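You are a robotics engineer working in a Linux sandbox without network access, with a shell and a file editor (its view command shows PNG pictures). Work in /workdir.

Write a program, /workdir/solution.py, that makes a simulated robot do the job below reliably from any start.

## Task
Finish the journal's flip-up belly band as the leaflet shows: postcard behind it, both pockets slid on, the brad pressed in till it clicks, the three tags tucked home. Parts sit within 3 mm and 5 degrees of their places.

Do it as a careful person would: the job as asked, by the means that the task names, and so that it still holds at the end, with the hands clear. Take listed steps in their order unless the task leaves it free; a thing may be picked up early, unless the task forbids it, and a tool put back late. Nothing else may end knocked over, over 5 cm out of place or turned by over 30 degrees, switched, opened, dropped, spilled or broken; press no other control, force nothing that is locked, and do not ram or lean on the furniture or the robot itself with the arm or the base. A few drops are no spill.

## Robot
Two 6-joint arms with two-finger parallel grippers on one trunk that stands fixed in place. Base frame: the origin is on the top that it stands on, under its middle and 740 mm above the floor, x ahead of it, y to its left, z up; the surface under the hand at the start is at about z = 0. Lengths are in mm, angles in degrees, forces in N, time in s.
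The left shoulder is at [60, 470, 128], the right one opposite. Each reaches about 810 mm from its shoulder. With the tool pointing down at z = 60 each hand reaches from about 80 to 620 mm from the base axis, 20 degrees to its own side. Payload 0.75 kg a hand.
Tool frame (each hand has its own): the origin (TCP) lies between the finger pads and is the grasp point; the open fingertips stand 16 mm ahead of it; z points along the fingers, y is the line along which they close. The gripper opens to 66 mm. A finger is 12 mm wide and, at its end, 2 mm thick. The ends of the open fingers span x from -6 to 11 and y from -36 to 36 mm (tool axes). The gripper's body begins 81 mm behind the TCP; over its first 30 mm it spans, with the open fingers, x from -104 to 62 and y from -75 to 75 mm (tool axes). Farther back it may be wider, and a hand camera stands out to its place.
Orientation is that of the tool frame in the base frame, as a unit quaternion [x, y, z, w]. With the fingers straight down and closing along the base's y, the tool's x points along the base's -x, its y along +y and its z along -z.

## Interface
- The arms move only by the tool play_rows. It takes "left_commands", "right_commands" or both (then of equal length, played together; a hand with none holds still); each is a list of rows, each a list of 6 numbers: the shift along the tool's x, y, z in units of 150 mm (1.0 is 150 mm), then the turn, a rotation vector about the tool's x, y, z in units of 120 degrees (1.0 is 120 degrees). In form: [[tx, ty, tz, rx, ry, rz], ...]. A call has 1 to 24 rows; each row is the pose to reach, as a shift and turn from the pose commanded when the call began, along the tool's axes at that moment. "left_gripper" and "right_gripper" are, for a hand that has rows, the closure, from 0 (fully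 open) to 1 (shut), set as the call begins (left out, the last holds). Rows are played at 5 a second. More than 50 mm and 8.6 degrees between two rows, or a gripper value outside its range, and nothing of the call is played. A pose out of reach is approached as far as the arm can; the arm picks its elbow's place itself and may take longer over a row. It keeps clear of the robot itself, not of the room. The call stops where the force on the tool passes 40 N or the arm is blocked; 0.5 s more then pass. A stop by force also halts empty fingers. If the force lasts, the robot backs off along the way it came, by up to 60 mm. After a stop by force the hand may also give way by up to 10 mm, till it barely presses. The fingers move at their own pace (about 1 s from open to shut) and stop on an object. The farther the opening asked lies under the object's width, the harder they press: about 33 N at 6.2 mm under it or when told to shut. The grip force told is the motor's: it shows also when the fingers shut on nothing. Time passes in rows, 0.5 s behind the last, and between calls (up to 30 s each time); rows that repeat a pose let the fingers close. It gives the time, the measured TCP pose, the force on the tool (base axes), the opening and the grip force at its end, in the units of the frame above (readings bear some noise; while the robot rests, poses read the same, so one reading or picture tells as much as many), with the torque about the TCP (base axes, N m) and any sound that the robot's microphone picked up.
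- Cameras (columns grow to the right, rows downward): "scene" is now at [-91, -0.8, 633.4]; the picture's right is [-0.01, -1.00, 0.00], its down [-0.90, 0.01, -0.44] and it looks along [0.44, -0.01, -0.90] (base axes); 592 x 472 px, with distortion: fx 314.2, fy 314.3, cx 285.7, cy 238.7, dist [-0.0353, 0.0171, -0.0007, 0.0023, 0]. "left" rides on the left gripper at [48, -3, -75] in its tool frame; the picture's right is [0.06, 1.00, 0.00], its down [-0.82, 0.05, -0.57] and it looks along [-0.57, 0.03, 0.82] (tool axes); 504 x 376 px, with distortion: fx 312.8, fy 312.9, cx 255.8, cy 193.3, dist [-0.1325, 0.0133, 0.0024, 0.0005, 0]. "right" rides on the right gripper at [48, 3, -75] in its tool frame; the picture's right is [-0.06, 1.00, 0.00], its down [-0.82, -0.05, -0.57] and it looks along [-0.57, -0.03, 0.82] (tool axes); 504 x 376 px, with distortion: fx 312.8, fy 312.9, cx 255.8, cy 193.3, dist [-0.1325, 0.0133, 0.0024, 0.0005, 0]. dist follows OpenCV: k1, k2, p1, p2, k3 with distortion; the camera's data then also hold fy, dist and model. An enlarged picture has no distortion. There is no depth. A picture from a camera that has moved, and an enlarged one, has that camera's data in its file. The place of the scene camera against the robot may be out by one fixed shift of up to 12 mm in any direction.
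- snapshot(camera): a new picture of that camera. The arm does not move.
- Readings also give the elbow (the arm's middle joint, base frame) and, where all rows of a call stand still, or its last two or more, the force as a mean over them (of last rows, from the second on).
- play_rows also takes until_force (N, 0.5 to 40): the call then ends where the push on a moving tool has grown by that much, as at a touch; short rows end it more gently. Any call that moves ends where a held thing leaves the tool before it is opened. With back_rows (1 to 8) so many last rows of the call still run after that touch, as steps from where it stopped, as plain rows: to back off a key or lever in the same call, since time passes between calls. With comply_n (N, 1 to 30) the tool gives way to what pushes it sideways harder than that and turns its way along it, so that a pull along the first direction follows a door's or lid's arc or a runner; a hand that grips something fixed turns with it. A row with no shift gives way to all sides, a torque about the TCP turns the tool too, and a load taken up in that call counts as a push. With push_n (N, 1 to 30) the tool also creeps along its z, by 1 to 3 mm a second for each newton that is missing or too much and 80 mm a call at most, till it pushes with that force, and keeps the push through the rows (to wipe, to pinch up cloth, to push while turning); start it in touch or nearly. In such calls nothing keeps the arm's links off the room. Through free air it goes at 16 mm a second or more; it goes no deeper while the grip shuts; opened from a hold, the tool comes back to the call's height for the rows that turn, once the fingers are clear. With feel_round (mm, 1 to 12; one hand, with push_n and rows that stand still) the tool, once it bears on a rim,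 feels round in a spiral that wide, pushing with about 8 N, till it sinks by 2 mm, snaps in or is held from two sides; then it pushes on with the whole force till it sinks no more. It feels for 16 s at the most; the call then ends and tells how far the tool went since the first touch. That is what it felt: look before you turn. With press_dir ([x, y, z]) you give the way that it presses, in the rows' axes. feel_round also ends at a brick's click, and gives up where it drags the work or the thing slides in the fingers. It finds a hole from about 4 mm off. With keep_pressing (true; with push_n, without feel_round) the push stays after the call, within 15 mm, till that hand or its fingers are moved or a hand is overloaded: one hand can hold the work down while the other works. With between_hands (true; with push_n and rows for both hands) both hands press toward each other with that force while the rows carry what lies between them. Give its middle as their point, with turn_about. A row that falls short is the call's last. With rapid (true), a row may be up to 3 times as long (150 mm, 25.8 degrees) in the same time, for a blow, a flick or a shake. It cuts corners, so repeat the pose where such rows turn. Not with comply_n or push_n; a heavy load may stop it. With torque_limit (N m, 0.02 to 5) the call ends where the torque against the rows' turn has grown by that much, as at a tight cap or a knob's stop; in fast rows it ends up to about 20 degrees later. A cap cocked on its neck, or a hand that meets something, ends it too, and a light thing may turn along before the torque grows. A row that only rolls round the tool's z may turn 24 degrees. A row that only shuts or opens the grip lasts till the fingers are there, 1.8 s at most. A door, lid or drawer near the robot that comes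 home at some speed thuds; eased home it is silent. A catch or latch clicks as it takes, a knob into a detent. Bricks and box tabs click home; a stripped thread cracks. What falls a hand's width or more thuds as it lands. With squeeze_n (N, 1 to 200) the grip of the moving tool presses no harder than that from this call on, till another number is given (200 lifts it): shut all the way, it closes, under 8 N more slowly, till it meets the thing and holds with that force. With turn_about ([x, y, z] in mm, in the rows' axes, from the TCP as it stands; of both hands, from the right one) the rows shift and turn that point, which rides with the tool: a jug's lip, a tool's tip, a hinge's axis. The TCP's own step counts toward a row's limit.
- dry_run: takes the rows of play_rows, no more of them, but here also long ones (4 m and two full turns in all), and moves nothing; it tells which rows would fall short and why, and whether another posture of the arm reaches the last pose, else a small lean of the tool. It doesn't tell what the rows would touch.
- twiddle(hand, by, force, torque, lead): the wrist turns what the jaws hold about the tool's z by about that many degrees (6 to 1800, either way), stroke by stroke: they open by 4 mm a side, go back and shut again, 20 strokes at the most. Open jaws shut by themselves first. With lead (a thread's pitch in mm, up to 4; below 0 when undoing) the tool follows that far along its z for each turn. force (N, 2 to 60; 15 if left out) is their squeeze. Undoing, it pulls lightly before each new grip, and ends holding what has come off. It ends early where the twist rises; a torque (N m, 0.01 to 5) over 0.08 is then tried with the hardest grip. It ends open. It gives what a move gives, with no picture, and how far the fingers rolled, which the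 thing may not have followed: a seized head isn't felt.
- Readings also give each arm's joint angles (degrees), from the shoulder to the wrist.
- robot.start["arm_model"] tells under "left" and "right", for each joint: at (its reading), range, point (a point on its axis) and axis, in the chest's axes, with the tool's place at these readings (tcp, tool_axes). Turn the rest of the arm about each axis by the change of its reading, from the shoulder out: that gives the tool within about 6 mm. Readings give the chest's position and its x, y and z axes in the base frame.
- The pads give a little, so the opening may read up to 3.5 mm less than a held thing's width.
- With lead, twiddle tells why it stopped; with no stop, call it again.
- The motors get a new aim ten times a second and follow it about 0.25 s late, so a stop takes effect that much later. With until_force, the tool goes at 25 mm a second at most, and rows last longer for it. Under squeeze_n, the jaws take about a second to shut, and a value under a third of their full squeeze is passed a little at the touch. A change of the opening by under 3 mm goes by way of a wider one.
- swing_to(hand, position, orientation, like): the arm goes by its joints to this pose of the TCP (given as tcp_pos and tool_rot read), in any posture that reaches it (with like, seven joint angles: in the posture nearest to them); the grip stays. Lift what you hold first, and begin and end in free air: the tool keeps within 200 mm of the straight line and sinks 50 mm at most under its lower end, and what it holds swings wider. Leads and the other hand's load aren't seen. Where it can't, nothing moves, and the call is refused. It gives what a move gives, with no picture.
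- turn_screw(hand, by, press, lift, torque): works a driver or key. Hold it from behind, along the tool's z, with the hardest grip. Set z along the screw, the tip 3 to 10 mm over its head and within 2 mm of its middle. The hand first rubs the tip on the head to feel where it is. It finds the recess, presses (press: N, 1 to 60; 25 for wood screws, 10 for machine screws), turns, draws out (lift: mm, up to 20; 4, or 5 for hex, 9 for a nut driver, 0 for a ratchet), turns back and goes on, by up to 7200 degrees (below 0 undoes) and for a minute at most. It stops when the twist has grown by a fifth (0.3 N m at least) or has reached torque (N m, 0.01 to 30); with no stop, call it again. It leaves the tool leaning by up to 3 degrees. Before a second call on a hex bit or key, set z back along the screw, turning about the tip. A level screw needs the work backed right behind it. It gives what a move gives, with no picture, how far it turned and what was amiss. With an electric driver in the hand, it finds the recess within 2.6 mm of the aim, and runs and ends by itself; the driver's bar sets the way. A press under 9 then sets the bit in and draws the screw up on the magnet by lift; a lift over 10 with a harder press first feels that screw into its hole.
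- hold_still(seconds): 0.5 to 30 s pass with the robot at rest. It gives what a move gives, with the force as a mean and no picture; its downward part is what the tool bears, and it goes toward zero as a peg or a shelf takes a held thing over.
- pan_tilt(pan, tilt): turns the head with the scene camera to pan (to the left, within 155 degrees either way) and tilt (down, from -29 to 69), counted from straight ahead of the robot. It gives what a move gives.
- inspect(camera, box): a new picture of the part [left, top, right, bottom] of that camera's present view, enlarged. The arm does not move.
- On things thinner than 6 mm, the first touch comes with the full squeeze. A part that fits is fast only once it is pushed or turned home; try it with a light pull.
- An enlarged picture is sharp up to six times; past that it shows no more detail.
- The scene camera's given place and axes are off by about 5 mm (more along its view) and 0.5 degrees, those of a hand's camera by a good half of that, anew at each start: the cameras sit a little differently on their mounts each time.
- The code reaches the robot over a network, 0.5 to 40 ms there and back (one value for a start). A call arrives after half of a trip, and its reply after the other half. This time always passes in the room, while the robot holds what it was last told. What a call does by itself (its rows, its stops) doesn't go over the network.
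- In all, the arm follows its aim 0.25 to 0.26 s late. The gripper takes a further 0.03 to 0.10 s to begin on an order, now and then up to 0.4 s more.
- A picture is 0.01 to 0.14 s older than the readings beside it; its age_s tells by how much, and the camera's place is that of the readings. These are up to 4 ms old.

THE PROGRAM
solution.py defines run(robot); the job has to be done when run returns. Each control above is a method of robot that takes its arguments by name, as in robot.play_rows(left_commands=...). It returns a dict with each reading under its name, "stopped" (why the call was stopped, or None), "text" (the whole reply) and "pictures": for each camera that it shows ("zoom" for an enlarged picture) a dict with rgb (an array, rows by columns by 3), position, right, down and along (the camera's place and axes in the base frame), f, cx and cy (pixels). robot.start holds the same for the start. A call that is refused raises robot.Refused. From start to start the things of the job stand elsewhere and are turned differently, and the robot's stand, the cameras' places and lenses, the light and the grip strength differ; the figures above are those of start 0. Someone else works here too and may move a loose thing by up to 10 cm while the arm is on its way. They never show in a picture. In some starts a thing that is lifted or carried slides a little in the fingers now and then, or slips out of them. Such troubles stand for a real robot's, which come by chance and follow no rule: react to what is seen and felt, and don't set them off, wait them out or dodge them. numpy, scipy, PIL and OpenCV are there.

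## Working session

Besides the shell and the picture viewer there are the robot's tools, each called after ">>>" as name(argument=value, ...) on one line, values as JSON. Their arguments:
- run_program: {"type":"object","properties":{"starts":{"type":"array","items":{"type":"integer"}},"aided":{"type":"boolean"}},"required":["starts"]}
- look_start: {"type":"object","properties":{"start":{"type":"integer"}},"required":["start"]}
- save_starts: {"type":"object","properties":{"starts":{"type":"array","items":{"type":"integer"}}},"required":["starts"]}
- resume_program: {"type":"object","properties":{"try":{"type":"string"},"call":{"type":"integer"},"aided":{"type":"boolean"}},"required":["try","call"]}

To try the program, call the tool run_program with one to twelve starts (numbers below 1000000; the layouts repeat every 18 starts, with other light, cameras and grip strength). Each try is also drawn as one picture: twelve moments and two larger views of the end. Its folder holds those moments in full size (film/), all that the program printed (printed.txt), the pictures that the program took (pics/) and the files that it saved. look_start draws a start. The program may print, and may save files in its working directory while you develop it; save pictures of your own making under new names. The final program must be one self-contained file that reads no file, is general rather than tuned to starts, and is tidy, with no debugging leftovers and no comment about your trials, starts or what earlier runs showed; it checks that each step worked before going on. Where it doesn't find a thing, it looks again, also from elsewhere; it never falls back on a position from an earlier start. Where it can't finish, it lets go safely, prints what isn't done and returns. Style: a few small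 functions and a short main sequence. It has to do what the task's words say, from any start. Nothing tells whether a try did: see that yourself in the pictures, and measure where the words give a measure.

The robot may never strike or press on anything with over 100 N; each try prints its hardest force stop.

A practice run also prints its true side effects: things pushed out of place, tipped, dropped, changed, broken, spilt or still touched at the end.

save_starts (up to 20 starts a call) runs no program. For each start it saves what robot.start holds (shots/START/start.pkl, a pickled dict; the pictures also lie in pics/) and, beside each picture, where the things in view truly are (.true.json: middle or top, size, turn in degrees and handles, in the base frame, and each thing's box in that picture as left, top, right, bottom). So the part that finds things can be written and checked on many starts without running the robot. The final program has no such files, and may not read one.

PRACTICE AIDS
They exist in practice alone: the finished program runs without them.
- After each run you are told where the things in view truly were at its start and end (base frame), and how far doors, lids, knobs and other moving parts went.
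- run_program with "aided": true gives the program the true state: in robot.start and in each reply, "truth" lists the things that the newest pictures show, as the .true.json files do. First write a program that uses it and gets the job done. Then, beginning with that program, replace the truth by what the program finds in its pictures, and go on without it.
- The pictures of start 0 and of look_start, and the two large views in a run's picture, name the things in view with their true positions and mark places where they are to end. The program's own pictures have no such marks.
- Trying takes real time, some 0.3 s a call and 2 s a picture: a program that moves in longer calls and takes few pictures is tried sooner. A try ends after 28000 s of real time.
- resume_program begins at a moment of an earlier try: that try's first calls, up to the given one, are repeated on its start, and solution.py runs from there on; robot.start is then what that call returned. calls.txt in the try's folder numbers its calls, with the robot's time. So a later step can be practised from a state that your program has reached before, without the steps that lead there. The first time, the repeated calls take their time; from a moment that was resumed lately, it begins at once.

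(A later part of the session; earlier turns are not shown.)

>>> run_program(starts=[139,131,128,124,144,147,149,151,152,154,156,161], aided=true)

```text
start 139: the program ran to its end; ended at 803 s after 765 calls; force stops 0; side effects: none; picture: runs/054_start139/film.png
truly, at the start (base frame, mm): open journal middle [221.0, 95.0, 14.0], turned -82.0 degrees; fern postcard middle [169.0, -157.0, 20.0], turned -95.0 degrees; rose pocket middle [333.0, -140.0, 20.0], turned -95.0 degrees; blue pocket middle [253.0, -133.0, 20.0], turned -95.0 degrees; kraft button tag middle [338.0, -246.0, 20.0], turned -95.0 degrees; striped button tag middle [281.0, -241.0, 20.0], turned -95.0 degrees; dotted button tag middle [223.0, -236.0, 20.0], turned -95.0 degrees; brass brad middle [150.0, -255.0, 20.0], turned -95.0 degrees; belly band middle [345.0, 50.0, 132.0], turned to 97.0 degrees (shut 0.0, open 150.0); ephemera board middle [248.0, -193.0, 10.0], turned -95.0 degrees; belly band leaflet middle [514.0, 176.0, 133.0], turned -94.0 degrees
truly, at the end (base frame, mm): open journal middle [233.0, 99.0, 14.0], turned -82.0 degrees; fern postcard middle [246.0, 41.0, 27.0], turned -82.0 degrees; rose pocket middle [291.0, 48.0, 29.0], turned -82.0 degrees; blue pocket middle [201.0, 34.0, 29.0], turned -81.0 degrees; kraft button tag middle [294.0, 34.0, 35.0], turned -81.0 degrees; striped button tag middle [203.0, 21.0, 35.0], turned -81.0 degrees; dotted button tag middle [161.0, 176.0, 27.0], turned -83.0 degrees; brass brad middle [148.0, 27.0, 29.0], turned -85.0 degrees; pink toddler t-shirt middle [288.0, 555.0, 23.0]; ephemera board middle [250.0, -194.0, 10.0], turned -94.0 degrees; belly band leaflet middle [514.0, 176.0,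 133.0], turned -94.0 degrees; belly band middle [240.0, 40.0, 28.0], turned to -0.0 degrees (shut 0.0, open 150.0)
truly, parts that move: belly band turns from 0 (shut) to 150 (open) degrees: 97 at the start, -0 to 97.1 on the way, -0 at the end
The belly band is finished.
END fern -0.8,-0.2,0,0; rose -1.4,0.3,0,0; blue -0.1,-0.7,0,1; brass -0.5,-0.2,0,0; kraft -1.1,1.4,0,1; striped -0.9,-0.6,0,1; dotted -1.0,-0.6,0,-1 calls 764

start 131: the program ran to its end; ended at 682 s after 670 calls; force stops 0; side effects: none; picture: runs/054_start131/film.png
truly, at the start (base frame, mm): open journal middle [219.0, 80.0, 14.0], turned -98.0 degrees; fern postcard middle [175.0, -182.0, 20.0], turned -88.0 degrees; rose pocket middle [336.0, -146.0, 20.0], turned -88.0 degrees; blue pocket middle [256.0, -149.0, 20.0], turned -88.0 degrees; kraft button tag middle [353.0, -251.0, 20.0], turned -88.0 degrees; striped button tag middle [295.0, -253.0, 20.0], turned -88.0 degrees; dotted button tag middle [237.0, -255.0, 20.0], turned -88.0 degrees; brass brad middle [167.0, -282.0, 20.0], turned -88.0 degrees; belly band middle [326.0, 5.0, 132.0], turned to 97.0 degrees (shut 0.0, open 150.0); ephemera board middle [258.0, -209.0, 10.0], turned -88.0 degrees; belly band leaflet middle [502.0, 242.0, 133.0], turned -88.0 degrees
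truly, at the end (base frame, mm): open journal middle [254.0, 73.0, 14.0], turned -98.0 degrees; fern postcard middle [251.0, 13.0, 27.0], turned -98.0 degrees; rose pocket middle [294.0, 8.0, 29.0], turned -98.0 degrees; blue pocket middle [207.0, 20.0, 29.0], turned -98.0 degrees; kraft button tag middle [293.0, -6.0, 35.0], turned -97.0 degrees; striped button tag middle [205.0, 7.0, 35.0], turned -97.0 degrees; dotted button tag middle [206.0, 167.0, 27.0], turned -98.0 degrees; brass brad middle [152.0, 27.0, 29.0], turned -96.0 degrees; pink toddler t-shirt middle [288.0, 556.0, 23.0]; ephemera board middle [257.0, -210.0, 10.0], turned -88.0 degrees; belly band leaflet middle [502.0, 242.0, 133.0], turned -88.0 degrees
truly, parts that move: belly band turns from 0 (shut) to 150 (open) degrees: 97 at the start, -0 to 98 on the way, -0 at the end
The belly band is finished.
END fern -0.2,0.4,0,0; rose -1.2,-1.3,0,0; blue -1.0,0.8,0,0; brass -0.3,-0.6,0,0; kraft -1.2,-0.4,0,1; striped -1.8,0.7,0,1; dotted -1.1,-0.6,0,0 calls 669

start 128: the program ran to its end; ended at 726 s after 721 calls; force stops 0; side effects: none; picture: runs/054_start128/film.png
truly, at the start (base frame, mm): open journal middle [214.0, 77.0, 14.0], turned -106.0 degrees; fern postcard middle [168.0, -175.0, 20.0], turned -90.0 degrees; rose pocket middle [330.0, -145.0, 20.0], turned -90.0 degrees; blue pocket middle [250.0, -145.0, 20.0], turned -90.0 degrees; kraft button tag middle [344.0, -250.0, 20.0], turned -90.0 degrees; striped button tag middle [286.0, -250.0, 20.0], turned -90.0 degrees; dotted button tag middle [228.0, -250.0, 20.0], turned -90.0 degrees; brass brad middle [157.0, -275.0, 20.0], turned -90.0 degrees; belly band middle [309.0, -14.0, 132.0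], turned to 97.0 degrees (shut 0.0, open 150.0); ephemera board middle [250.0, -205.0, 10.0], turned -90.0 degrees; belly band leaflet middle [522.0, 237.0, 133.0], turned -88.0 degrees
truly, at the end (base frame, mm): open journal middle [253.0, 59.0, 14.0], turned -106.0 degrees; fern postcard middle [241.0, 1.0, 27.0], turned -106.0 degrees; rose pocket middle [284.0, -12.0, 29.0], turned -106.0 degrees; blue pocket middle [198.0, 13.0, 29.0], turned -106.0 degrees; kraft button tag middle [280.0, -27.0, 35.0], turned -104.0 degrees; striped button tag middle [195.0, -1.0, 35.0], turned -106.0 degrees; dotted button tag middle [220.0, 159.0, 27.0], turned -108.0 degrees; brass brad middle [146.0, 28.0, 29.0], turned -107.0 degrees; pink toddler t-shirt middle [288.0, 556.0, 23.0]; ephemera board middle [250.0, -206.0, 10.0], turned -90.0 degrees; belly band leaflet middle [522.0, 237.0, 133.0], turned -88.0 degrees
truly, parts that move: belly band turns from 0 (shut) to 150 (open) degrees: 97 at the start, -0 to 99.8 on the way, -0 at the end
The belly band is finished.
END fern -0.9,-0.5,0,0; rose -0.3,-0.6,0,0; blue -0.6,-0.2,0,0; brass -0.7,-0.3,0,0; kraft 1.2,-0.3,0,2; striped -0.3,0.8,0,0; dotted -1.7,0.7,0,-2 calls 720

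start 124: the program ran to its end; ended at 841 s after 794 calls; force stops 0; side effects: none; picture: runs/054_start124/film.png
truly, at the start (base frame, mm): open journal middle [225.0, 76.0, 14.0], turned -106.0 degrees; fern postcard middle [178.0, -186.0, 20.0], turned -87.0 degrees; rose pocket middle [338.0, -147.0, 20.0], turned -87.0 degrees; blue pocket middle [258.0, -151.0, 20.0], turned -87.0 degrees; kraft button tag middle [358.0, -251.0, 20.0], turned -87.0 degrees; striped button tag middle [300.0, -254.0, 20.0], turned -87.0 degrees; dotted button tag middle [244.0, -256.0, 20.0], turned -84.0 degrees; brass brad middle [220.0, -297.0, 19.0], turned -138.0 degrees; belly band middle [322.0, -13.0, 132.0], turned to 97.0 degrees (shut 0.0, open 150.0); ephemera board middle [262.0, -211.0, 10.0], turned -87.0 degrees; belly band leaflet middle [514.0, 260.0, 133.0], turned -87.0 degrees
truly, at the end (base frame, mm): open journal middle [270.0, 103.0, 14.0], turned -103.0 degrees; fern postcard middle [262.0, 44.0, 27.0], turned -104.0 degrees; rose pocket middle [305.0, 33.0, 29.0], turned -103.0 degrees; blue pocket middle [217.0, 54.0, 29.0], turned -104.0 degrees; kraft button tag middle [301.0, 19.0, 35.0], turned -103.0 degrees; striped button tag middle [214.0, 41.0, 35.0], turned -104.0 degrees; dotted button tag middle [232.0, 200.0, 27.0], turned -105.0 degrees; brass brad middle [165.0, 66.0, 29.0], turned 109.0 degrees; pink toddler t-shirt middle [288.0, 555.0, 23.0]; ephemera board middle [262.0, -211.0, 10.0], turned -87.0 degrees; belly band leaflet middle [517.0, 261.0, 133.0], turned -87.0 degrees; belly band middle [255.0, 45.0, 28.0], turned to -0.0 degrees (shut 0.0, open 150.0)
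truly, parts that move: belly band turns from 0 (shut) to 150 (open) degrees: 97 at the start, -0 to 109.4 on the way, -0 at the end
the right arm was stopped (stopped in row 17 (right hand): the held th
The belly band is finished.
END fern -0.7,0.5,0,-1; rose 0.3,-0.2,0,0; blue -0.3,-0.6,0,-1; brass -0.3,0.0,0,0; kraft 0.9,-0.9,0,0; striped -1.0,-0.6,0,-1; dotted -0.7,1.2,0,-2 calls 793

start 144: the program ran to its end; ended at 651 s after 637 calls; force stops 0; side effects: none; picture: runs/054_start144/film.png
truly, at the start (base frame, mm): open journal middle [281.0, 88.0, 14.0], turned -102.0 degrees; fern postcard middle [219.0, -160.0, 20.0], turned -95.0 degrees; rose pocket middle [383.0, -143.0, 20.0], turned -95.0 degrees; blue pocket middle [303.0, -136.0, 20.0], turned -95.0 degrees; kraft button tag middle [388.0, -249.0, 20.0], turned -95.0 degrees; striped button tag middle [330.0, -244.0, 20.0], turned -95.0 degrees; dotted button tag middle [273.0, -239.0, 20.0], turned -95.0 degrees; brass brad middle [200.0, -258.0, 20.0], turned -95.0 degrees; belly band middle [382.0, 5.0, 132.0], turned to 97.0 degrees (shut 0.0, open 150.0); ephemera board middle [298.0, -196.0, 10.0], turned -95.0 degrees; belly band leaflet middle [571.0, 194.0, 133.0], turned -93.0 degrees
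truly, at the end (base frame, mm): open journal middle [282.0, 90.0, 14.0], turned -102.0 degrees; fern postcard middle [275.0, 31.0, 27.0], turned -102.0 degrees; rose pocket middle [320.0, 21.0, 29.0], turned -102.0 degrees; blue pocket middle [231.0, 40.0, 29.0], turned -103.0 degrees; kraft button tag middle [316.0, 8.0, 35.0], turned -102.0 degrees; striped button tag middle [228.0, 26.0, 35.0], turned -104.0 degrees; dotted button tag middle [241.0, 186.0, 27.0], turned -103.0 degrees; brass brad middle [178.0, 51.0, 29.0], turned -106.0 degrees; pink toddler t-shirt middle [338.0, 556.0, 23.0]; ephemera board middle [298.0, -196.0, 10.0], turned -95.0 degrees; folded toddler t-shirt middle [69.0, 760.0, 36.0], turned -89.0 degrees; belly band middle [269.0, 32.0, 28.0], turned to -0.0 degrees (shut 0.0, open 150.0)
truly, parts that move: belly band turns from 0 (shut) to 150 (open) degrees: 97 at the start, -0 to 97 on the way, -0 at the end
The belly band is finished.
END fern -0.8,0.4,0,0; rose -0.4,1.5,0,0; blue -0.5,0.5,0,-1; brass -0.2,0.4,0,0; kraft -0.9,0.3,0,0; striped -0.2,0.5,0,-2; dotted -0.1,-0.1,0,-1 calls 636

start 147: the program ran to its end; ended at 686 s after 679 calls; force stops 0; side effects: none; picture: runs/054_start147/film.png
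truly, at the start (base frame, mm): open journal middle [274.0, 80.0, 14.0], turned -85.0 degrees; fern postcard middle [219.0, -150.0, 20.0], turned -90.0 degrees; rose pocket middle [381.0, -120.0, 20.0], turned -90.0 degrees; blue pocket middle [301.0, -120.0, 20.0], turned -90.0 degrees; kraft button tag middle [395.0, -225.0, 20.0], turned -90.0 degrees; striped button tag middle [337.0, -225.0, 20.0], turned -90.0 degrees; dotted button tag middle [279.0, -225.0, 20.0], turned -90.0 degrees; brass brad middle [232.0, -266.0, 19.0], turned -118.0 degrees; belly band middle [395.0, 30.0, 132.0], turned to 97.0 degrees (shut 0.0, open 150.0); belly band leaflet middle [554.0, 190.0, 133.0], turned -90.0 degrees; ephemera board middle [301.0, -180.0, 10.0], turned -90.0 degrees
truly, at the end (base frame, mm): open journal middle [277.0, 85.0, 14.0], turned -86.0 degrees; fern postcard middle [287.0, 26.0, 27.0], turned -85.0 degrees; rose pocket middle [331.0, 30.0, 29.0], turned -86.0 degrees; blue pocket middle [242.0, 23.0, 29.0], turned -87.0 degrees; kraft button tag middle [332.0, 16.0, 35.0], turned -85.0 degrees; striped button tag middle [244.0, 9.0, 35.0], turned -85.0 degrees; dotted button tag middle [210.0, 166.0, 27.0], turned -87.0 degrees; brass brad middle [188.0, 18.0, 29.0], turned -114.0 degrees; pink toddler t-shirt middle [338.0, 555.0, 23.0]; ephemera board middle [302.0, -180.0, 10.0], turned -90.0 degrees; folded toddler t-shirt middle [70.0, 760.0, 36.0], turned -89.0 degrees
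truly, parts that move: belly band turns from 0 (shut) to 150 (open) degrees: 97 at the start, -0 to 97 on the way, -0 at the end
The belly band is finished.
END fern -0.4,0.9,0,1; rose -1.4,0.0,0,0; blue -0.6,0.8,0,-1; brass 0.6,0.5,0,0; kraft -1.3,0.1,0,1; striped -0.5,1.8,0,1; dotted -0.2,-1.2,0,-1 calls 678

start 149: the program ran to its end; ended at 726 s after 722 calls; force stops 0; side effects: none; picture: runs/054_start149/film.png
truly, at the start (base frame, mm): open journal middle [219.0, 80.0, 14.0], turned -98.0 degrees; fern postcard middle [175.0, -182.0, 20.0], turned -88.0 degrees; rose pocket middle [336.0, -147.0, 20.0], turned -88.0 degrees; blue pocket middle [256.0, -149.0, 20.0], turned -88.0 degrees; kraft button tag middle [353.0, -251.0, 20.0], turned -88.0 degrees; striped button tag middle [295.0, -253.0, 20.0], turned -88.0 degrees; dotted button tag middle [237.0, -255.0, 20.0], turned -88.0 degrees; brass brad middle [167.0, -282.0, 20.0], turned -88.0 degrees; belly band middle [326.0, 4.0, 132.0], turned to 97.0 degrees (shut 0.0, open 150.0); ephemera board middle [258.0, -209.0, 10.0], turned -88.0 degrees; belly band leaflet middle [502.0, 241.0, 133.0], turned -88.0 degrees
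truly, at the end (base frame, mm): open journal middle [256.0, 56.0, 14.0], turned -96.0 degrees; fern postcard middle [253.0, -3.0, 27.0], turned -96.0 degrees; rose pocket middle [300.0, -9.0, 29.0], turned -97.0 degrees; blue pocket middle [209.0, 1.0, 29.0], turned -97.0 degrees; kraft button tag middle [298.0, -24.0, 35.0], turned -96.0 degrees; striped button tag middle [208.0, -12.0, 35.0], turned -98.0 degrees; dotted button tag middle [206.0, 148.0, 27.0], turned -97.0 degrees; brass brad middle [156.0, 7.0, 29.0], turned -95.0 degrees; pink toddler t-shirt middle [288.0, 555.0, 23.0]; ephemera board middle [258.0, -209.0, 10.0], turned -88.0 degrees; belly band leaflet middle [502.0, 241.0, 133.0], turned -88.0 degrees
truly, parts that move: belly band turns from 0 (shut) to 150 (open) degrees: 97 at the start, -0 to 98.8 on the way, -0 at the end
the right arm was stopped (stopped in row 13 (right hand): the held th
The belly band is finished.
END fern -1.0,-1.8,0,0; rose 0.0,0.6,0,-1; blue -0.4,-1.0,0,-1; brass -0.8,-0.3,0,0; kraft 1.2,0.1,0,0; striped -1.4,-0.6,0,-2; dotted -1.0,0.7,0,-1 calls 721

start 151: the program ran to its end; ended at 793 s after 786 calls; force stops 0; side effects: none; picture: runs/054_start151/film.png
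truly, at the start (base frame, mm): open journal middle [223.0, 71.0, 14.0], turned -95.0 degrees; fern postcard middle [168.0, -175.0, 20.0], turned -90.0 degrees; rose pocket middle [330.0, -145.0, 20.0], turned -90.0 degrees; blue pocket middle [250.0, -145.0, 20.0], turned -90.0 degrees; kraft button tag middle [344.0, -250.0, 20.0], turned -90.0 degrees; striped button tag middle [286.0, -250.0, 20.0], turned -90.0 degrees; dotted button tag middle [228.0, -250.0, 20.0], turned -90.0 degrees; brass brad middle [142.0, -238.0, 19.0], turned 175.0 degrees; belly band middle [335.0, 1.0, 132.0], turned to 97.0 degrees (shut 0.0, open 150.0); ephemera board middle [250.0, -205.0, 10.0], turned -90.0 degrees; belly band leaflet middle [504.0, 215.0, 133.0], turned -90.0 degrees
truly, at the end (base frame, mm): open journal middle [245.0, 49.0, 14.0], turned -94.0 degrees; fern postcard middle [246.0, -10.0, 27.0], turned -94.0 degrees; rose pocket middle [291.0, -14.0, 29.0], turned -93.0 degrees; blue pocket middle [202.0, -8.0, 29.0], turned -94.0 degrees; kraft button tag middle [289.0, -28.0, 35.0], turned -94.0 degrees; striped button tag middle [201.0, -21.0, 35.0], turned -94.0 degrees; dotted button tag middle [192.0, 139.0, 27.0], turned -94.0 degrees; brass brad middle [148.0, -5.0, 29.0], turned -129.0 degrees; pink toddler t-shirt middle [288.0, 555.0, 23.0]; ephemera board middle [250.0, -205.0, 10.0], turned -90.0 degrees; belly band leaflet middle [504.0, 215.0, 133.0], turned -90.0 degrees
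truly, parts that move: belly band turns from 0 (shut) to 150 (open) degrees: 97 at the start, -0 to 98.5 on the way, -0 at the end
the dotted tag drags the green pocket along
The belly band is finished.
END fern -1.2,0.1,0,0; rose -0.4,0.3,0,1; blue -0.1,1.1,0,0; brass 0.6,1.0,0,0; kraft -0.3,-0.7,0,0; striped -1.1,1.0,0,0; dotted -0.8,0.9,0,0 calls 785

start 152: the program ran to its end; ended at 445 s after 413 calls; force stops 0; side effects: none; picture: runs/054_start152/film.png
truly, at the start (base frame, mm): open journal middle [247.0, 94.0, 14.0], turned -61.0 degrees; fern postcard middle [181.0, -182.0, 20.0], turned -88.0 degrees; rose pocket middle [341.0, -146.0, 20.0], turned -88.0 degrees; blue pocket middle [262.0, -149.0, 20.0], turned -88.0 degrees; kraft button tag middle [359.0, -250.0, 20.0], turned -88.0 degrees; striped button tag middle [301.0, -253.0, 20.0], turned -88.0 degrees; dotted button tag middle [243.0, -255.0, 20.0], turned -88.0 degrees; brass brad middle [173.0, -282.0, 20.0], turned -88.0 degrees; belly band middle [378.0, 98.0, 132.0], turned to 97.0 degrees (shut 0.0, open 150.0); ephemera board middle [264.0, -209.0, 10.0], turned -88.0 degrees; belly band leaflet middle [525.0, 260.0, 133.0], turned -90.0 degrees
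truly, at the end (base frame, mm): open journal middle [211.0, 157.0, 14.0], turned -62.0 degrees; fern postcard middle [244.0, 106.0, 27.0], turned -62.0 degrees; rose pocket middle [337.0, -145.0, 20.0], turned -89.0 degrees; blue pocket middle [262.0, -149.0, 20.0], turned -88.0 degrees; kraft button tag middle [359.0, -250.0, 20.0], turned -88.0 degrees; striped button tag middle [301.0, -253.0, 20.0], turned -88.0 degrees; dotted button tag middle [243.0, -255.0, 20.0], turned -88.0 degrees; brass brad middle [173.0, -282.0, 20.0], turned -88.0 degrees; pink toddler t-shirt middle [288.0, 556.0, 23.0]; ephemera board middle [264.0, -209.0, 10.0], turned -88.0 degrees; belly band middle [238.0, 104.0, 28.0], turned to -0.0 degrees (shut 0.0, open 150.0); belly band leaflet middle [525.0, 260.0, 133.0], turned -90.0 degrees
truly, parts that move: belly band turns from 0 (shut) to 150 (open) degrees: 97 at the start, -0 to 97.6 on the way, -0 at the end
the journal has been moved
the right arm was stopped (out of reach)
the right hand has met something
the right arm was stopped (out of reach)
the right hand has met something
the right hand has met something
the right arm was stopped (out of reach)
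Not done: rose pocket, blue pocket, brad, kraft tag, striped tag, dotted tag
END fern 0.5,0.2,0,0; rose -; blue -; brass -; kraft -; striped -; dotted - calls 412

start 154: the program ran to its end; ended at 647 s after 638 calls; force stops 0; side effects: none; picture: runs/054_start154/film.png
truly, at the start (base frame, mm): open journal middle [217.0, 77.0, 14.0], turned -98.0 degrees; fern postcard middle [168.0, -175.0, 20.0], turned -90.0 degrees; rose pocket middle [330.0, -145.0, 20.0], turned -90.0 degrees; blue pocket middle [250.0, -145.0, 20.0], turned -90.0 degrees; kraft button tag middle [344.0, -250.0, 20.0], turned -90.0 degrees; striped button tag middle [286.0, -250.0, 20.0], turned -90.0 degrees; dotted button tag middle [228.0, -250.0, 20.0], turned -90.0 degrees; brass brad middle [182.0, -258.0, 19.0], turned 65.0 degrees; belly band middle [324.0, 1.0, 132.0], turned to 97.0 degrees (shut 0.0, open 150.0); ephemera board middle [250.0, -205.0, 10.0], turned -90.0 degrees; belly band leaflet middle [501.0, 240.0, 133.0], turned -82.0 degrees
truly, at the end (base frame, mm): open journal middle [246.0, 71.0, 14.0], turned -98.0 degrees; fern postcard middle [243.0, 11.0, 27.0], turned -98.0 degrees; rose pocket middle [287.0, 5.0, 29.0], turned -98.0 degrees; blue pocket middle [198.0, 18.0, 29.0], turned -98.0 degrees; kraft button tag middle [285.0, -9.0, 35.0], turned -98.0 degrees; striped button tag middle [196.0, 4.0, 35.0], turned -98.0 degrees; dotted button tag middle [199.0, 164.0, 27.0], turned -100.0 degrees; brass brad middle [144.0, 25.0, 29.0], turned 56.0 degrees; pink toddler t-shirt middle [288.0, 555.0, 23.0]; ephemera board middle [250.0, -205.0, 10.0], turned -90.0 degrees; belly band leaflet middle [501.0, 240.0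, 133.0], turned -82.0 degrees
truly, parts that move: belly band turns from 0 (shut) to 150 (open) degrees: 97 at the start, -0 to 98.7 on the way, -0 at the end
The belly band is finished.
END fern -0.2,0.4,0,0; rose -0.3,-0.2,0,0; blue -0.8,-0.2,0,0; brass -0.3,-0.6,0,0; kraft -0.2,-0.2,0,0; striped -0.7,-0.2,0,0; dotted -0.3,0.5,0,-2 calls 637

start 156: the program ran to its end; ended at 839 s after 809 calls; force stops 0; side effects: none; picture: runs/054_start156/film.png
truly, at the start (base frame, mm): open journal middle [284.0, 76.0, 14.0], turned -93.0 degrees; fern postcard middle [231.0, -145.0, 20.0], turned -94.0 degrees; rose pocket middle [395.0, -127.0, 20.0], turned -94.0 degrees; blue pocket middle [315.0, -122.0, 20.0], turned -94.0 degrees; kraft button tag middle [401.0, -233.0, 20.0], turned -94.0 degrees; striped button tag middle [344.0, -229.0, 20.0], turned -94.0 degrees; dotted button tag middle [286.0, -225.0, 20.0], turned -94.0 degrees; brass brad middle [213.0, -244.0, 20.0], turned -94.0 degrees; belly band middle [397.0, 10.0, 132.0], turned to 97.0 degrees (shut 0.0, open 150.0); ephemera board middle [311.0, -181.0, 10.0], turned -94.0 degrees; belly band leaflet middle [537.0, 211.0, 133.0], turned -85.0 degrees
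truly, at the end (base frame, mm): open journal middle [284.0, 74.0, 14.0], turned -93.0 degrees; fern postcard middle [285.0, 13.0, 27.0], turned -93.0 degrees; rose pocket middle [332.0, 11.0, 29.0], turned -92.0 degrees; blue pocket middle [240.0, 15.0, 29.0], turned -93.0 degrees; kraft button tag middle [330.0, -3.0, 35.0], turned -92.0 degrees; striped button tag middle [240.0, 1.0, 35.0], turned -93.0 degrees; dotted button tag middle [228.0, 162.0, 27.0], turned -94.0 degrees; brass brad middle [187.0, 18.0, 29.0], turned -96.0 degrees; pink toddler t-shirt middle [338.0, 555.0, 23.0]; ephemera board middle [311.0, -182.0, 10.0], turned -94.0 degrees; belly band leaflet middle [537.0, 211.0, 133.0], turned -85.0 degrees; folded toddler t-shirt middle [70.0, 760.0, 36.0], turned -89.0 degrees
truly, parts that move: belly band turns from 0 (shut) to 150 (open) degrees: 97 at the start, -0 to 97 on the way, -0 at the end
the right arm was stopped (stopped in row 18 (right hand): the held th
the right arm was stopped (stopped in row 2 (right hand): the held thi
the rose pocket is not where it was
the right arm was stopped (stopped in row 5 (right hand): the held thi
The belly band is finished.
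END fern 0.9,-0.8,0,0; rose 0.4,1.2,0,1; blue 1.2,-0.9,0,0; brass 1.0,0.1,0,0; kraft 0.5,-0.0,0,1; striped 1.2,-0.1,0,0; dotted 0.4,-0.5,0,-1 calls 808

start 161: the program ran to its end; ended at 732 s after 730 calls; force stops 0; side effects: none; picture: runs/054_start161/film.png
truly, at the start (base frame, mm): open journal middle [273.0, 76.0, 14.0], turned -84.0 degrees; fern postcard middle [222.0, -164.0, 20.0], turned -91.0 degrees; rose pocket middle [384.0, -137.0, 20.0], turned -91.0 degrees; blue pocket middle [304.0, -136.0, 20.0], turned -91.0 degrees; kraft button tag middle [397.0, -242.0, 20.0], turned -91.0 degrees; striped button tag middle [339.0, -241.0, 20.0], turned -91.0 degrees; dotted button tag middle [281.0, -240.0, 20.0], turned -91.0 degrees; brass brad middle [209.0, -264.0, 20.0], turned -91.0 degrees; belly band middle [395.0, 28.0, 132.0], turned to 97.0 degrees (shut 0.0, open 150.0); ephemera board middle [303.0, -196.0, 10.0], turned -91.0 degrees; belly band leaflet middle [574.0, 213.0, 133.0], turned -90.0 degrees
truly, at the end (base frame, mm): open journal middle [274.0, 78.0, 14.0], turned -84.0 degrees; fern postcard middle [284.0, 18.0, 27.0], turned -86.0 degrees; rose pocket middle [329.0, 23.0, 29.0], turned -84.0 degrees; blue pocket middle [240.0, 14.0, 29.0], turned -84.0 degrees; kraft button tag middle [332.0, 9.0, 35.0], turned -84.0 degrees; striped button tag middle [242.0, 0.0, 35.0], turned -83.0 degrees; dotted button tag middle [206.0, 158.0, 27.0], turned -85.0 degrees; brass brad middle [186.0, 9.0, 29.0], turned -85.0 degrees; pink toddler t-shirt middle [338.0, 556.0, 23.0]; ephemera board middle [303.0, -196.0, 10.0], turned -91.0 degrees; folded toddler t-shirt middle [69.0, 760.0, 36.0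], turned -89.0 degrees; folded toddler t-shirt middle [77.0, 763.0, 16.0], turned -91.0 degrees
truly, parts that move: belly band turns from 0 (shut) to 150 (open) degrees: 97 at the start, -0 to 97.1 on the way, -0 at the end
The belly band is finished.
END fern 0.7,-1.3,0,-2; rose 0.4,-1.1,0,0; blue 0.1,-0.5,0,0; brass -0.6,-0.7,0,0; kraft 0.7,0.5,0,0; striped 0.2,0.0,0,1; dotted -1.4,0.7,0,-1 calls 729
```

```bash
cd /workdir; ls; wc -l src/*.py; cat src/a_geo.py src/d_arm.py
```

```text
__pycache__
build.sh
dev
lg.sh
multi.sh
pics
resume.sh
runs
shots
solution.py
src
src_bak1
src_bak2
src_bak3
src_bak4
src_bak5
src_bak6
st.sh
start0
surv
   72 src/a_geo.py
  215 src/b_vis.py
  111 src/c_shapes.py
  175 src/d_arm.py
  462 src/e_task.py
  359 src/f_steps.py
    4 src/x1.py
    2 src/x2.py
    4 src/x3.py
   17 src/x4.py
  153 src/z_debug.py
 1574 total
import collections
import contextlib
import copy
import itertools
import re

import cv2
import numpy as np
from numpy.linalg import inv, norm
from scipy.optimize import least_squares
from scipy.spatial.transform import Rotation


class Trouble(Exception):
    """A step has not worked; the message says how."""


# ---------------------------------------------------------------- poses (4 x 4, mm)

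def pose(p=(0, 0, 0), R=np.eye(3)):
    T = np.eye(4)
    T[:3, :3], T[:3, 3] = R, p
    return T


def rot(vector):
    return Rotation.from_rotvec(vector).as_matrix()


def at(x=0, y=0, z=0, yaw=0, pitch=0, roll=0):
    return pose((x, y, z), Rotation.from_euler('ZYX', [yaw, pitch, roll], degrees=True).as_matrix())


def apply(T, points):
    return np.asarray(points) @ T[:3, :3].T + T[:3, 3]


def twist(A, B):
    """The shift and the turn (rad), in the outer axes, that take pose A to pose B."""
    return np.r_[B[:3, 3] - A[:3, 3], Rotation.from_matrix(B[:3, :3] @ A[:3, :3].T).as_rotvec()]


def distance(A, B, radius=0):
    """How far apart two poses are, a turn counting by its arc at this radius."""
    return norm(twist(A, B) * np.repeat([1, radius], 3))


def moved(T, by):
    return pose(T[:3, 3] + by[:3], rot(by[3:]) @ T[:3, :3])


def raised(T, by):
    return at(z=by) @ T


def spun(T, heading):
    """A pose spun about its own z axis till its y axis lies square to a heading (degrees)."""
    x = np.cross(at(yaw=heading)[:3, 1], T[:3, 2])
    return pose(T[:3, 3], np.c_[x / norm(x), np.cross(T[:3, 2], x / norm(x)), T[:3, 2]])


def yaw_of(T):
    return np.degrees(np.arctan2(T[1, 0], T[0, 0]))


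def tilt_of(T):
    return np.degrees(np.arccos(np.clip(T[2, 2], -1, 1)))


def spread(xy, z, tilt, yaw):
    """Covariance of a pose from its standard deviations in mm and degrees."""
    return np.diag(np.r_[xy, xy, z, np.radians([tilt, tilt, yaw])] ** 2)


# ---------------------------------------------------------------- an arm

# The hand's frame in the tool's: between the fingertips, z up the fingers, the camera on its -x side.
TIP = pose((3.6, 0, 16), np.diag([-1., 1, -1]))
JOINTS = [0, 1, 3, 4, 5, 6]


class Arm:
    """An arm with its hand camera. Its soft joints are led through their friction and steered by the
    readings; the readings' own errors (offset, shift) and the camera's place (eye) are calibrated."""

    def __init__(self, robot, side, sounds):
        self.robot, self.side, self.sounds, self.camera = robot, side, sounds, Camera(robot, side)
        self.sign = 1 if side == 'right' else -1
        model, chest = robot.start['arm_model'][side], np.array(robot.start['chest position'])
        self.zero, self.range = np.radians(model['at'])[JOINTS], np.radians(model['range'])[JOINTS]
        self.points, self.axes = np.array(model['point'])[JOINTS] + chest, np.array(model['axis'])[JOINTS]
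        self.home = pose(model['tcp'] + chest, Rotation.from_matrix(np.transpose(model['tool_axes'])).as_matrix())
        self.offset, self.shift, self.bias = np.zeros(6), np.zeros(3), np.zeros(6)
        self.read(robot.start)
        self.aim, self.unsure = self.q - np.radians([0, 0.4, 0, 0, 0, 0]) * max(self.stretch(self.q), 0), False
        self.eye = inv(self.chain(self.q)[0] @ TIP) @ camera_place(robot.start['pictures'][side])

    def chain(self, q):
        """The tool's pose and Jacobian at joint angles q."""
        T, axes, points = np.eye(4), [], []
        for axis, point, angle in zip(self.axes, self.points, q - self.zero):
            axes.append(T[:3, :3] @ axis)
            points.append(apply(T, point))
            R = rot(axis / norm(axis) * angle)
            T = T @ pose(point - R @ point, R)
        T = T @ self.home
        return T, np.vstack([np.cross(axes, T[:3, 3] - points).T, np.transpose(axes)])

    def read(self, reply):
        q = np.radians(reply[self.side + '_joint angles'])[JOINTS]
        T, J = self.chain(q)
        miss = reply[self.side + '_tcp_pos'] - T[:3, 3]
        self.q = q + J[:3].T @ np.linalg.solve(J[:3] @ J[:3].T + 2e4 * np.eye(3), miss)
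        self.opening, self.grasp = reply[self.side + '_grip_width'], reply[self.side + '_grip_force']
        self.sounds += re.findall('snap|click|pop', str(reply.get('heard')))

    @property
    def hand(self):
        return pose(self.shift) @ self.chain(self.q + self.offset)[0] @ TIP

    def angles(self, hand, q=None):
        """The joint readings at which the hand has this pose, or None if it is out of reach."""
        goal = pose(-self.shift) @ hand @ inv(TIP)
        if q is None:
            roll = (self.bearing(goal) - yaw_of(hand) + 180) % 360 - 180
            q = np.radians([self.sign * self.bearing(goal), 17, 92, 0, 69, self.sign * roll])
        for _ in range(40):
            T, J = self.chain(q + self.offset)
            change = np.linalg.solve(J, twist(T, goal))
            q = q + change / max(1, abs(change).max() / 0.3)
            if abs(change).max() < 1e-6:
                inside = (q > self.range[:, 0] + 0.04).all() and (q < self.range[:, 1] - 0.04).all()
                return q if inside and q[2] > np.radians(22) else None
        return None

    def reaches(self, *hands):
        """Whether the arm takes all these hand poses with ease."""
        return all(q is not None and q[2] > np.radians(42) and q[4] > np.radians(14) and abs(q[5]) < np.radians(160)
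                   for q in map(self.angles, hands))

    def bearing(self, T):
        return np.degrees(np.arctan2(*(T[:2, 3] - self.points[0, :2])[::-1]))

    def stretch(self, q):
        """How far out the wrist is: about 0 at half the reach, 1.5 at the full one."""
        return (norm(apply(self.chain(q)[0], (0, 0, -200))[:2] - self.points[0, :2]) - 320) / 170

    def lead(self, goal, q):
        """The command that takes the joints from q to goal against sag and friction."""
        sag = np.radians([0, -0.37 - 0.55 * self.stretch(goal), 0, 0, 0, 0])
        friction = np.radians([0.13, 0.9 + 0.22 * self.stretch(goal), 0.33, 0.12, 0.12, 0.15])
        return goal + sag + self.bias + friction * np.clip((goal - q) / np.radians(0.1), -1, 1)

    def play(self, commands, **options):
        """Send joint commands as rows, with more put in where a row would be too long."""
        commands = [q for a, b in zip([self.aim, *commands], commands)
                    for q in np.linspace(a, b, int(distance(self.chain(a)[0], self.chain(b)[0], 330) / 47) + 2)[1:]]
        for first in range(0, len(commands), 24):
            start = inv(self.chain(self.aim)[0])
            rows = [twist(np.eye(4), start @ self.chain(q)[0]) / np.repeat([150, np.radians(120)], 3)
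                    for q in commands[first:first + 24]]
            try:
                reply = self.robot.play_rows(**{self.side + '_commands': np.array(rows).tolist()}, **options)
            except self.robot.Refused as refusal:
                raise Trouble(f'the {self.side} arm refused a move: {refusal}') from refusal
            self.read(reply)
            self.aim = commands[first:first + 24][-1]
            if reply['stopped'] or 'out of reach' in reply['text']:
                self.aim, self.unsure = self.q, True
                raise Trouble(f"the {self.side} arm was stopped ({reply['stopped'] or 'out of reach'})")
        return reply

    def path(self, goal, stride, turn, swing=None):
        """Joint angles along the straight way to a hand pose. Where the shortest turn is beyond the wrist,
        the hand turns as it would if each joint went evenly through its swing."""
        start, path = self.hand, [self.q]
        way = twist(start, goal)
        n = int(max(norm(way[:3]) / stride, np.degrees(norm(way[3:] if swing is None else 1.2 * swing)) / turn)) + 1
        for i in range(1, n + 1):
            hand = moved(start, way * i / n)
            if swing is not None:
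                hand[:3, :3] = (self.chain(self.q + self.offset + swing * i / n)[0] @ TIP)[:3, :3]
            path.append(self.angles(hand, path[-1]))
            if swing is None and (path[-1] is None or path[-1][4] < 0.1):
                end = self.angles(goal)
                if end is not None and end[4] > 0.1:
                    return self.path(goal, stride, turn, end - self.q)
            if path[-1] is None:
                raise Trouble(f'the {self.side} hand cannot reach {goal[:3, 3].round()}')
        return path

    def move(self, goal, stride=22, learn=0):
        """Go straight in one call."""
        path = self.path(goal, stride, 5)
        self.bias[:3] *= 0.5
        commands = [self.lead(q, before) for before, q in zip(path, path[1:])]
        self.play(commands + commands[-1:])
        # A stop resets the robot's command; where the arm gets to in free air tells what it is now.
        self.aim, self.unsure = self.aim + (1 if self.unsure else learn) * (self.q - path[-1]), False

    def hop(self, goal, height=75, stride=22):
        """Rise to a height, cross over and come down to goal."""
        if distance(self.hand, goal, 100) < 6:
            return
        height = max(height, goal[2, 3])
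        if self.hand[2, 3] < height - 5:
            self.move(raised(self.hand, height - self.hand[2, 3]))
        self.move(raised(goal, height - goal[2, 3]), stride, learn=0.2)
        if height > goal[2, 3] + 1:
            self.move(goal, learn=0.2)

    def step(self, q, learn):
        way = self.chain(q)[0][:3, 3] - self.chain(self.q)[0][:3, 3]
        self.play([self.lead(q, self.q)] * 2)
        miss = self.chain(q)[0][:3, 3] - self.chain(self.q)[0][:3, 3]
        if norm(miss) > (5.5 if learn and miss @ way > 0 else 8) + 1.5 * self.stretch(q):
            self.unsure, self.bias = norm(miss) > 13, np.zeros(6)
            raise Trouble(f'the {self.side} hand has met something')
        self.bias = np.clip(self.bias + learn * np.clip(q - self.q, -0.004, 0.004), -0.02, 0.02)

    def glide(self, goal, within=0.5, stride=5, patience=6, learn=0.4):
        """Go straight in short steps, then settle till the hand is within so many mm."""
        path = self.path(goal, stride, 2)
        for q in path[1:]:
            self.step(q, learn)
        for _ in range(patience):
            if norm(twist(self.hand, goal) * [0.7, 0.7, 1, 30, 30, 30]) < within:
                break
            self.step(path[-1], learn)

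    def lean(self, goal, within=0.7, stride=5, patience=0):
        """Glide towards a pose that may lie in a contact; the soft joints keep the push light."""
        self.glide(goal, within, stride, patience, learn=0)

    def grip(self, opening, squeeze=200):
        """Set the opening (mm); 0 shuts the fingers with that squeeze (N)."""
        for _ in range(6):
            before = self.opening
            self.play([self.aim] * 2, squeeze_n=squeeze, **{self.side + '_gripper': 1 - opening / 66})
            if abs(self.opening - opening) < 1 or self.grasp > min(squeeze, 20) / 2 and before - self.opening < 1:
                break

    def picture(self, points, margin):
        """A picture of these points from the hand's camera, with the fingers blanked."""
        hand, finger = self.hand, FINGER + (0, self.opening / 2, 0)
        picture = self.camera.picture(hand @ self.eye, points, margin)
        return picture.without(*apply(hand, finger), *apply(hand, finger * (1, -1, 1)))
```

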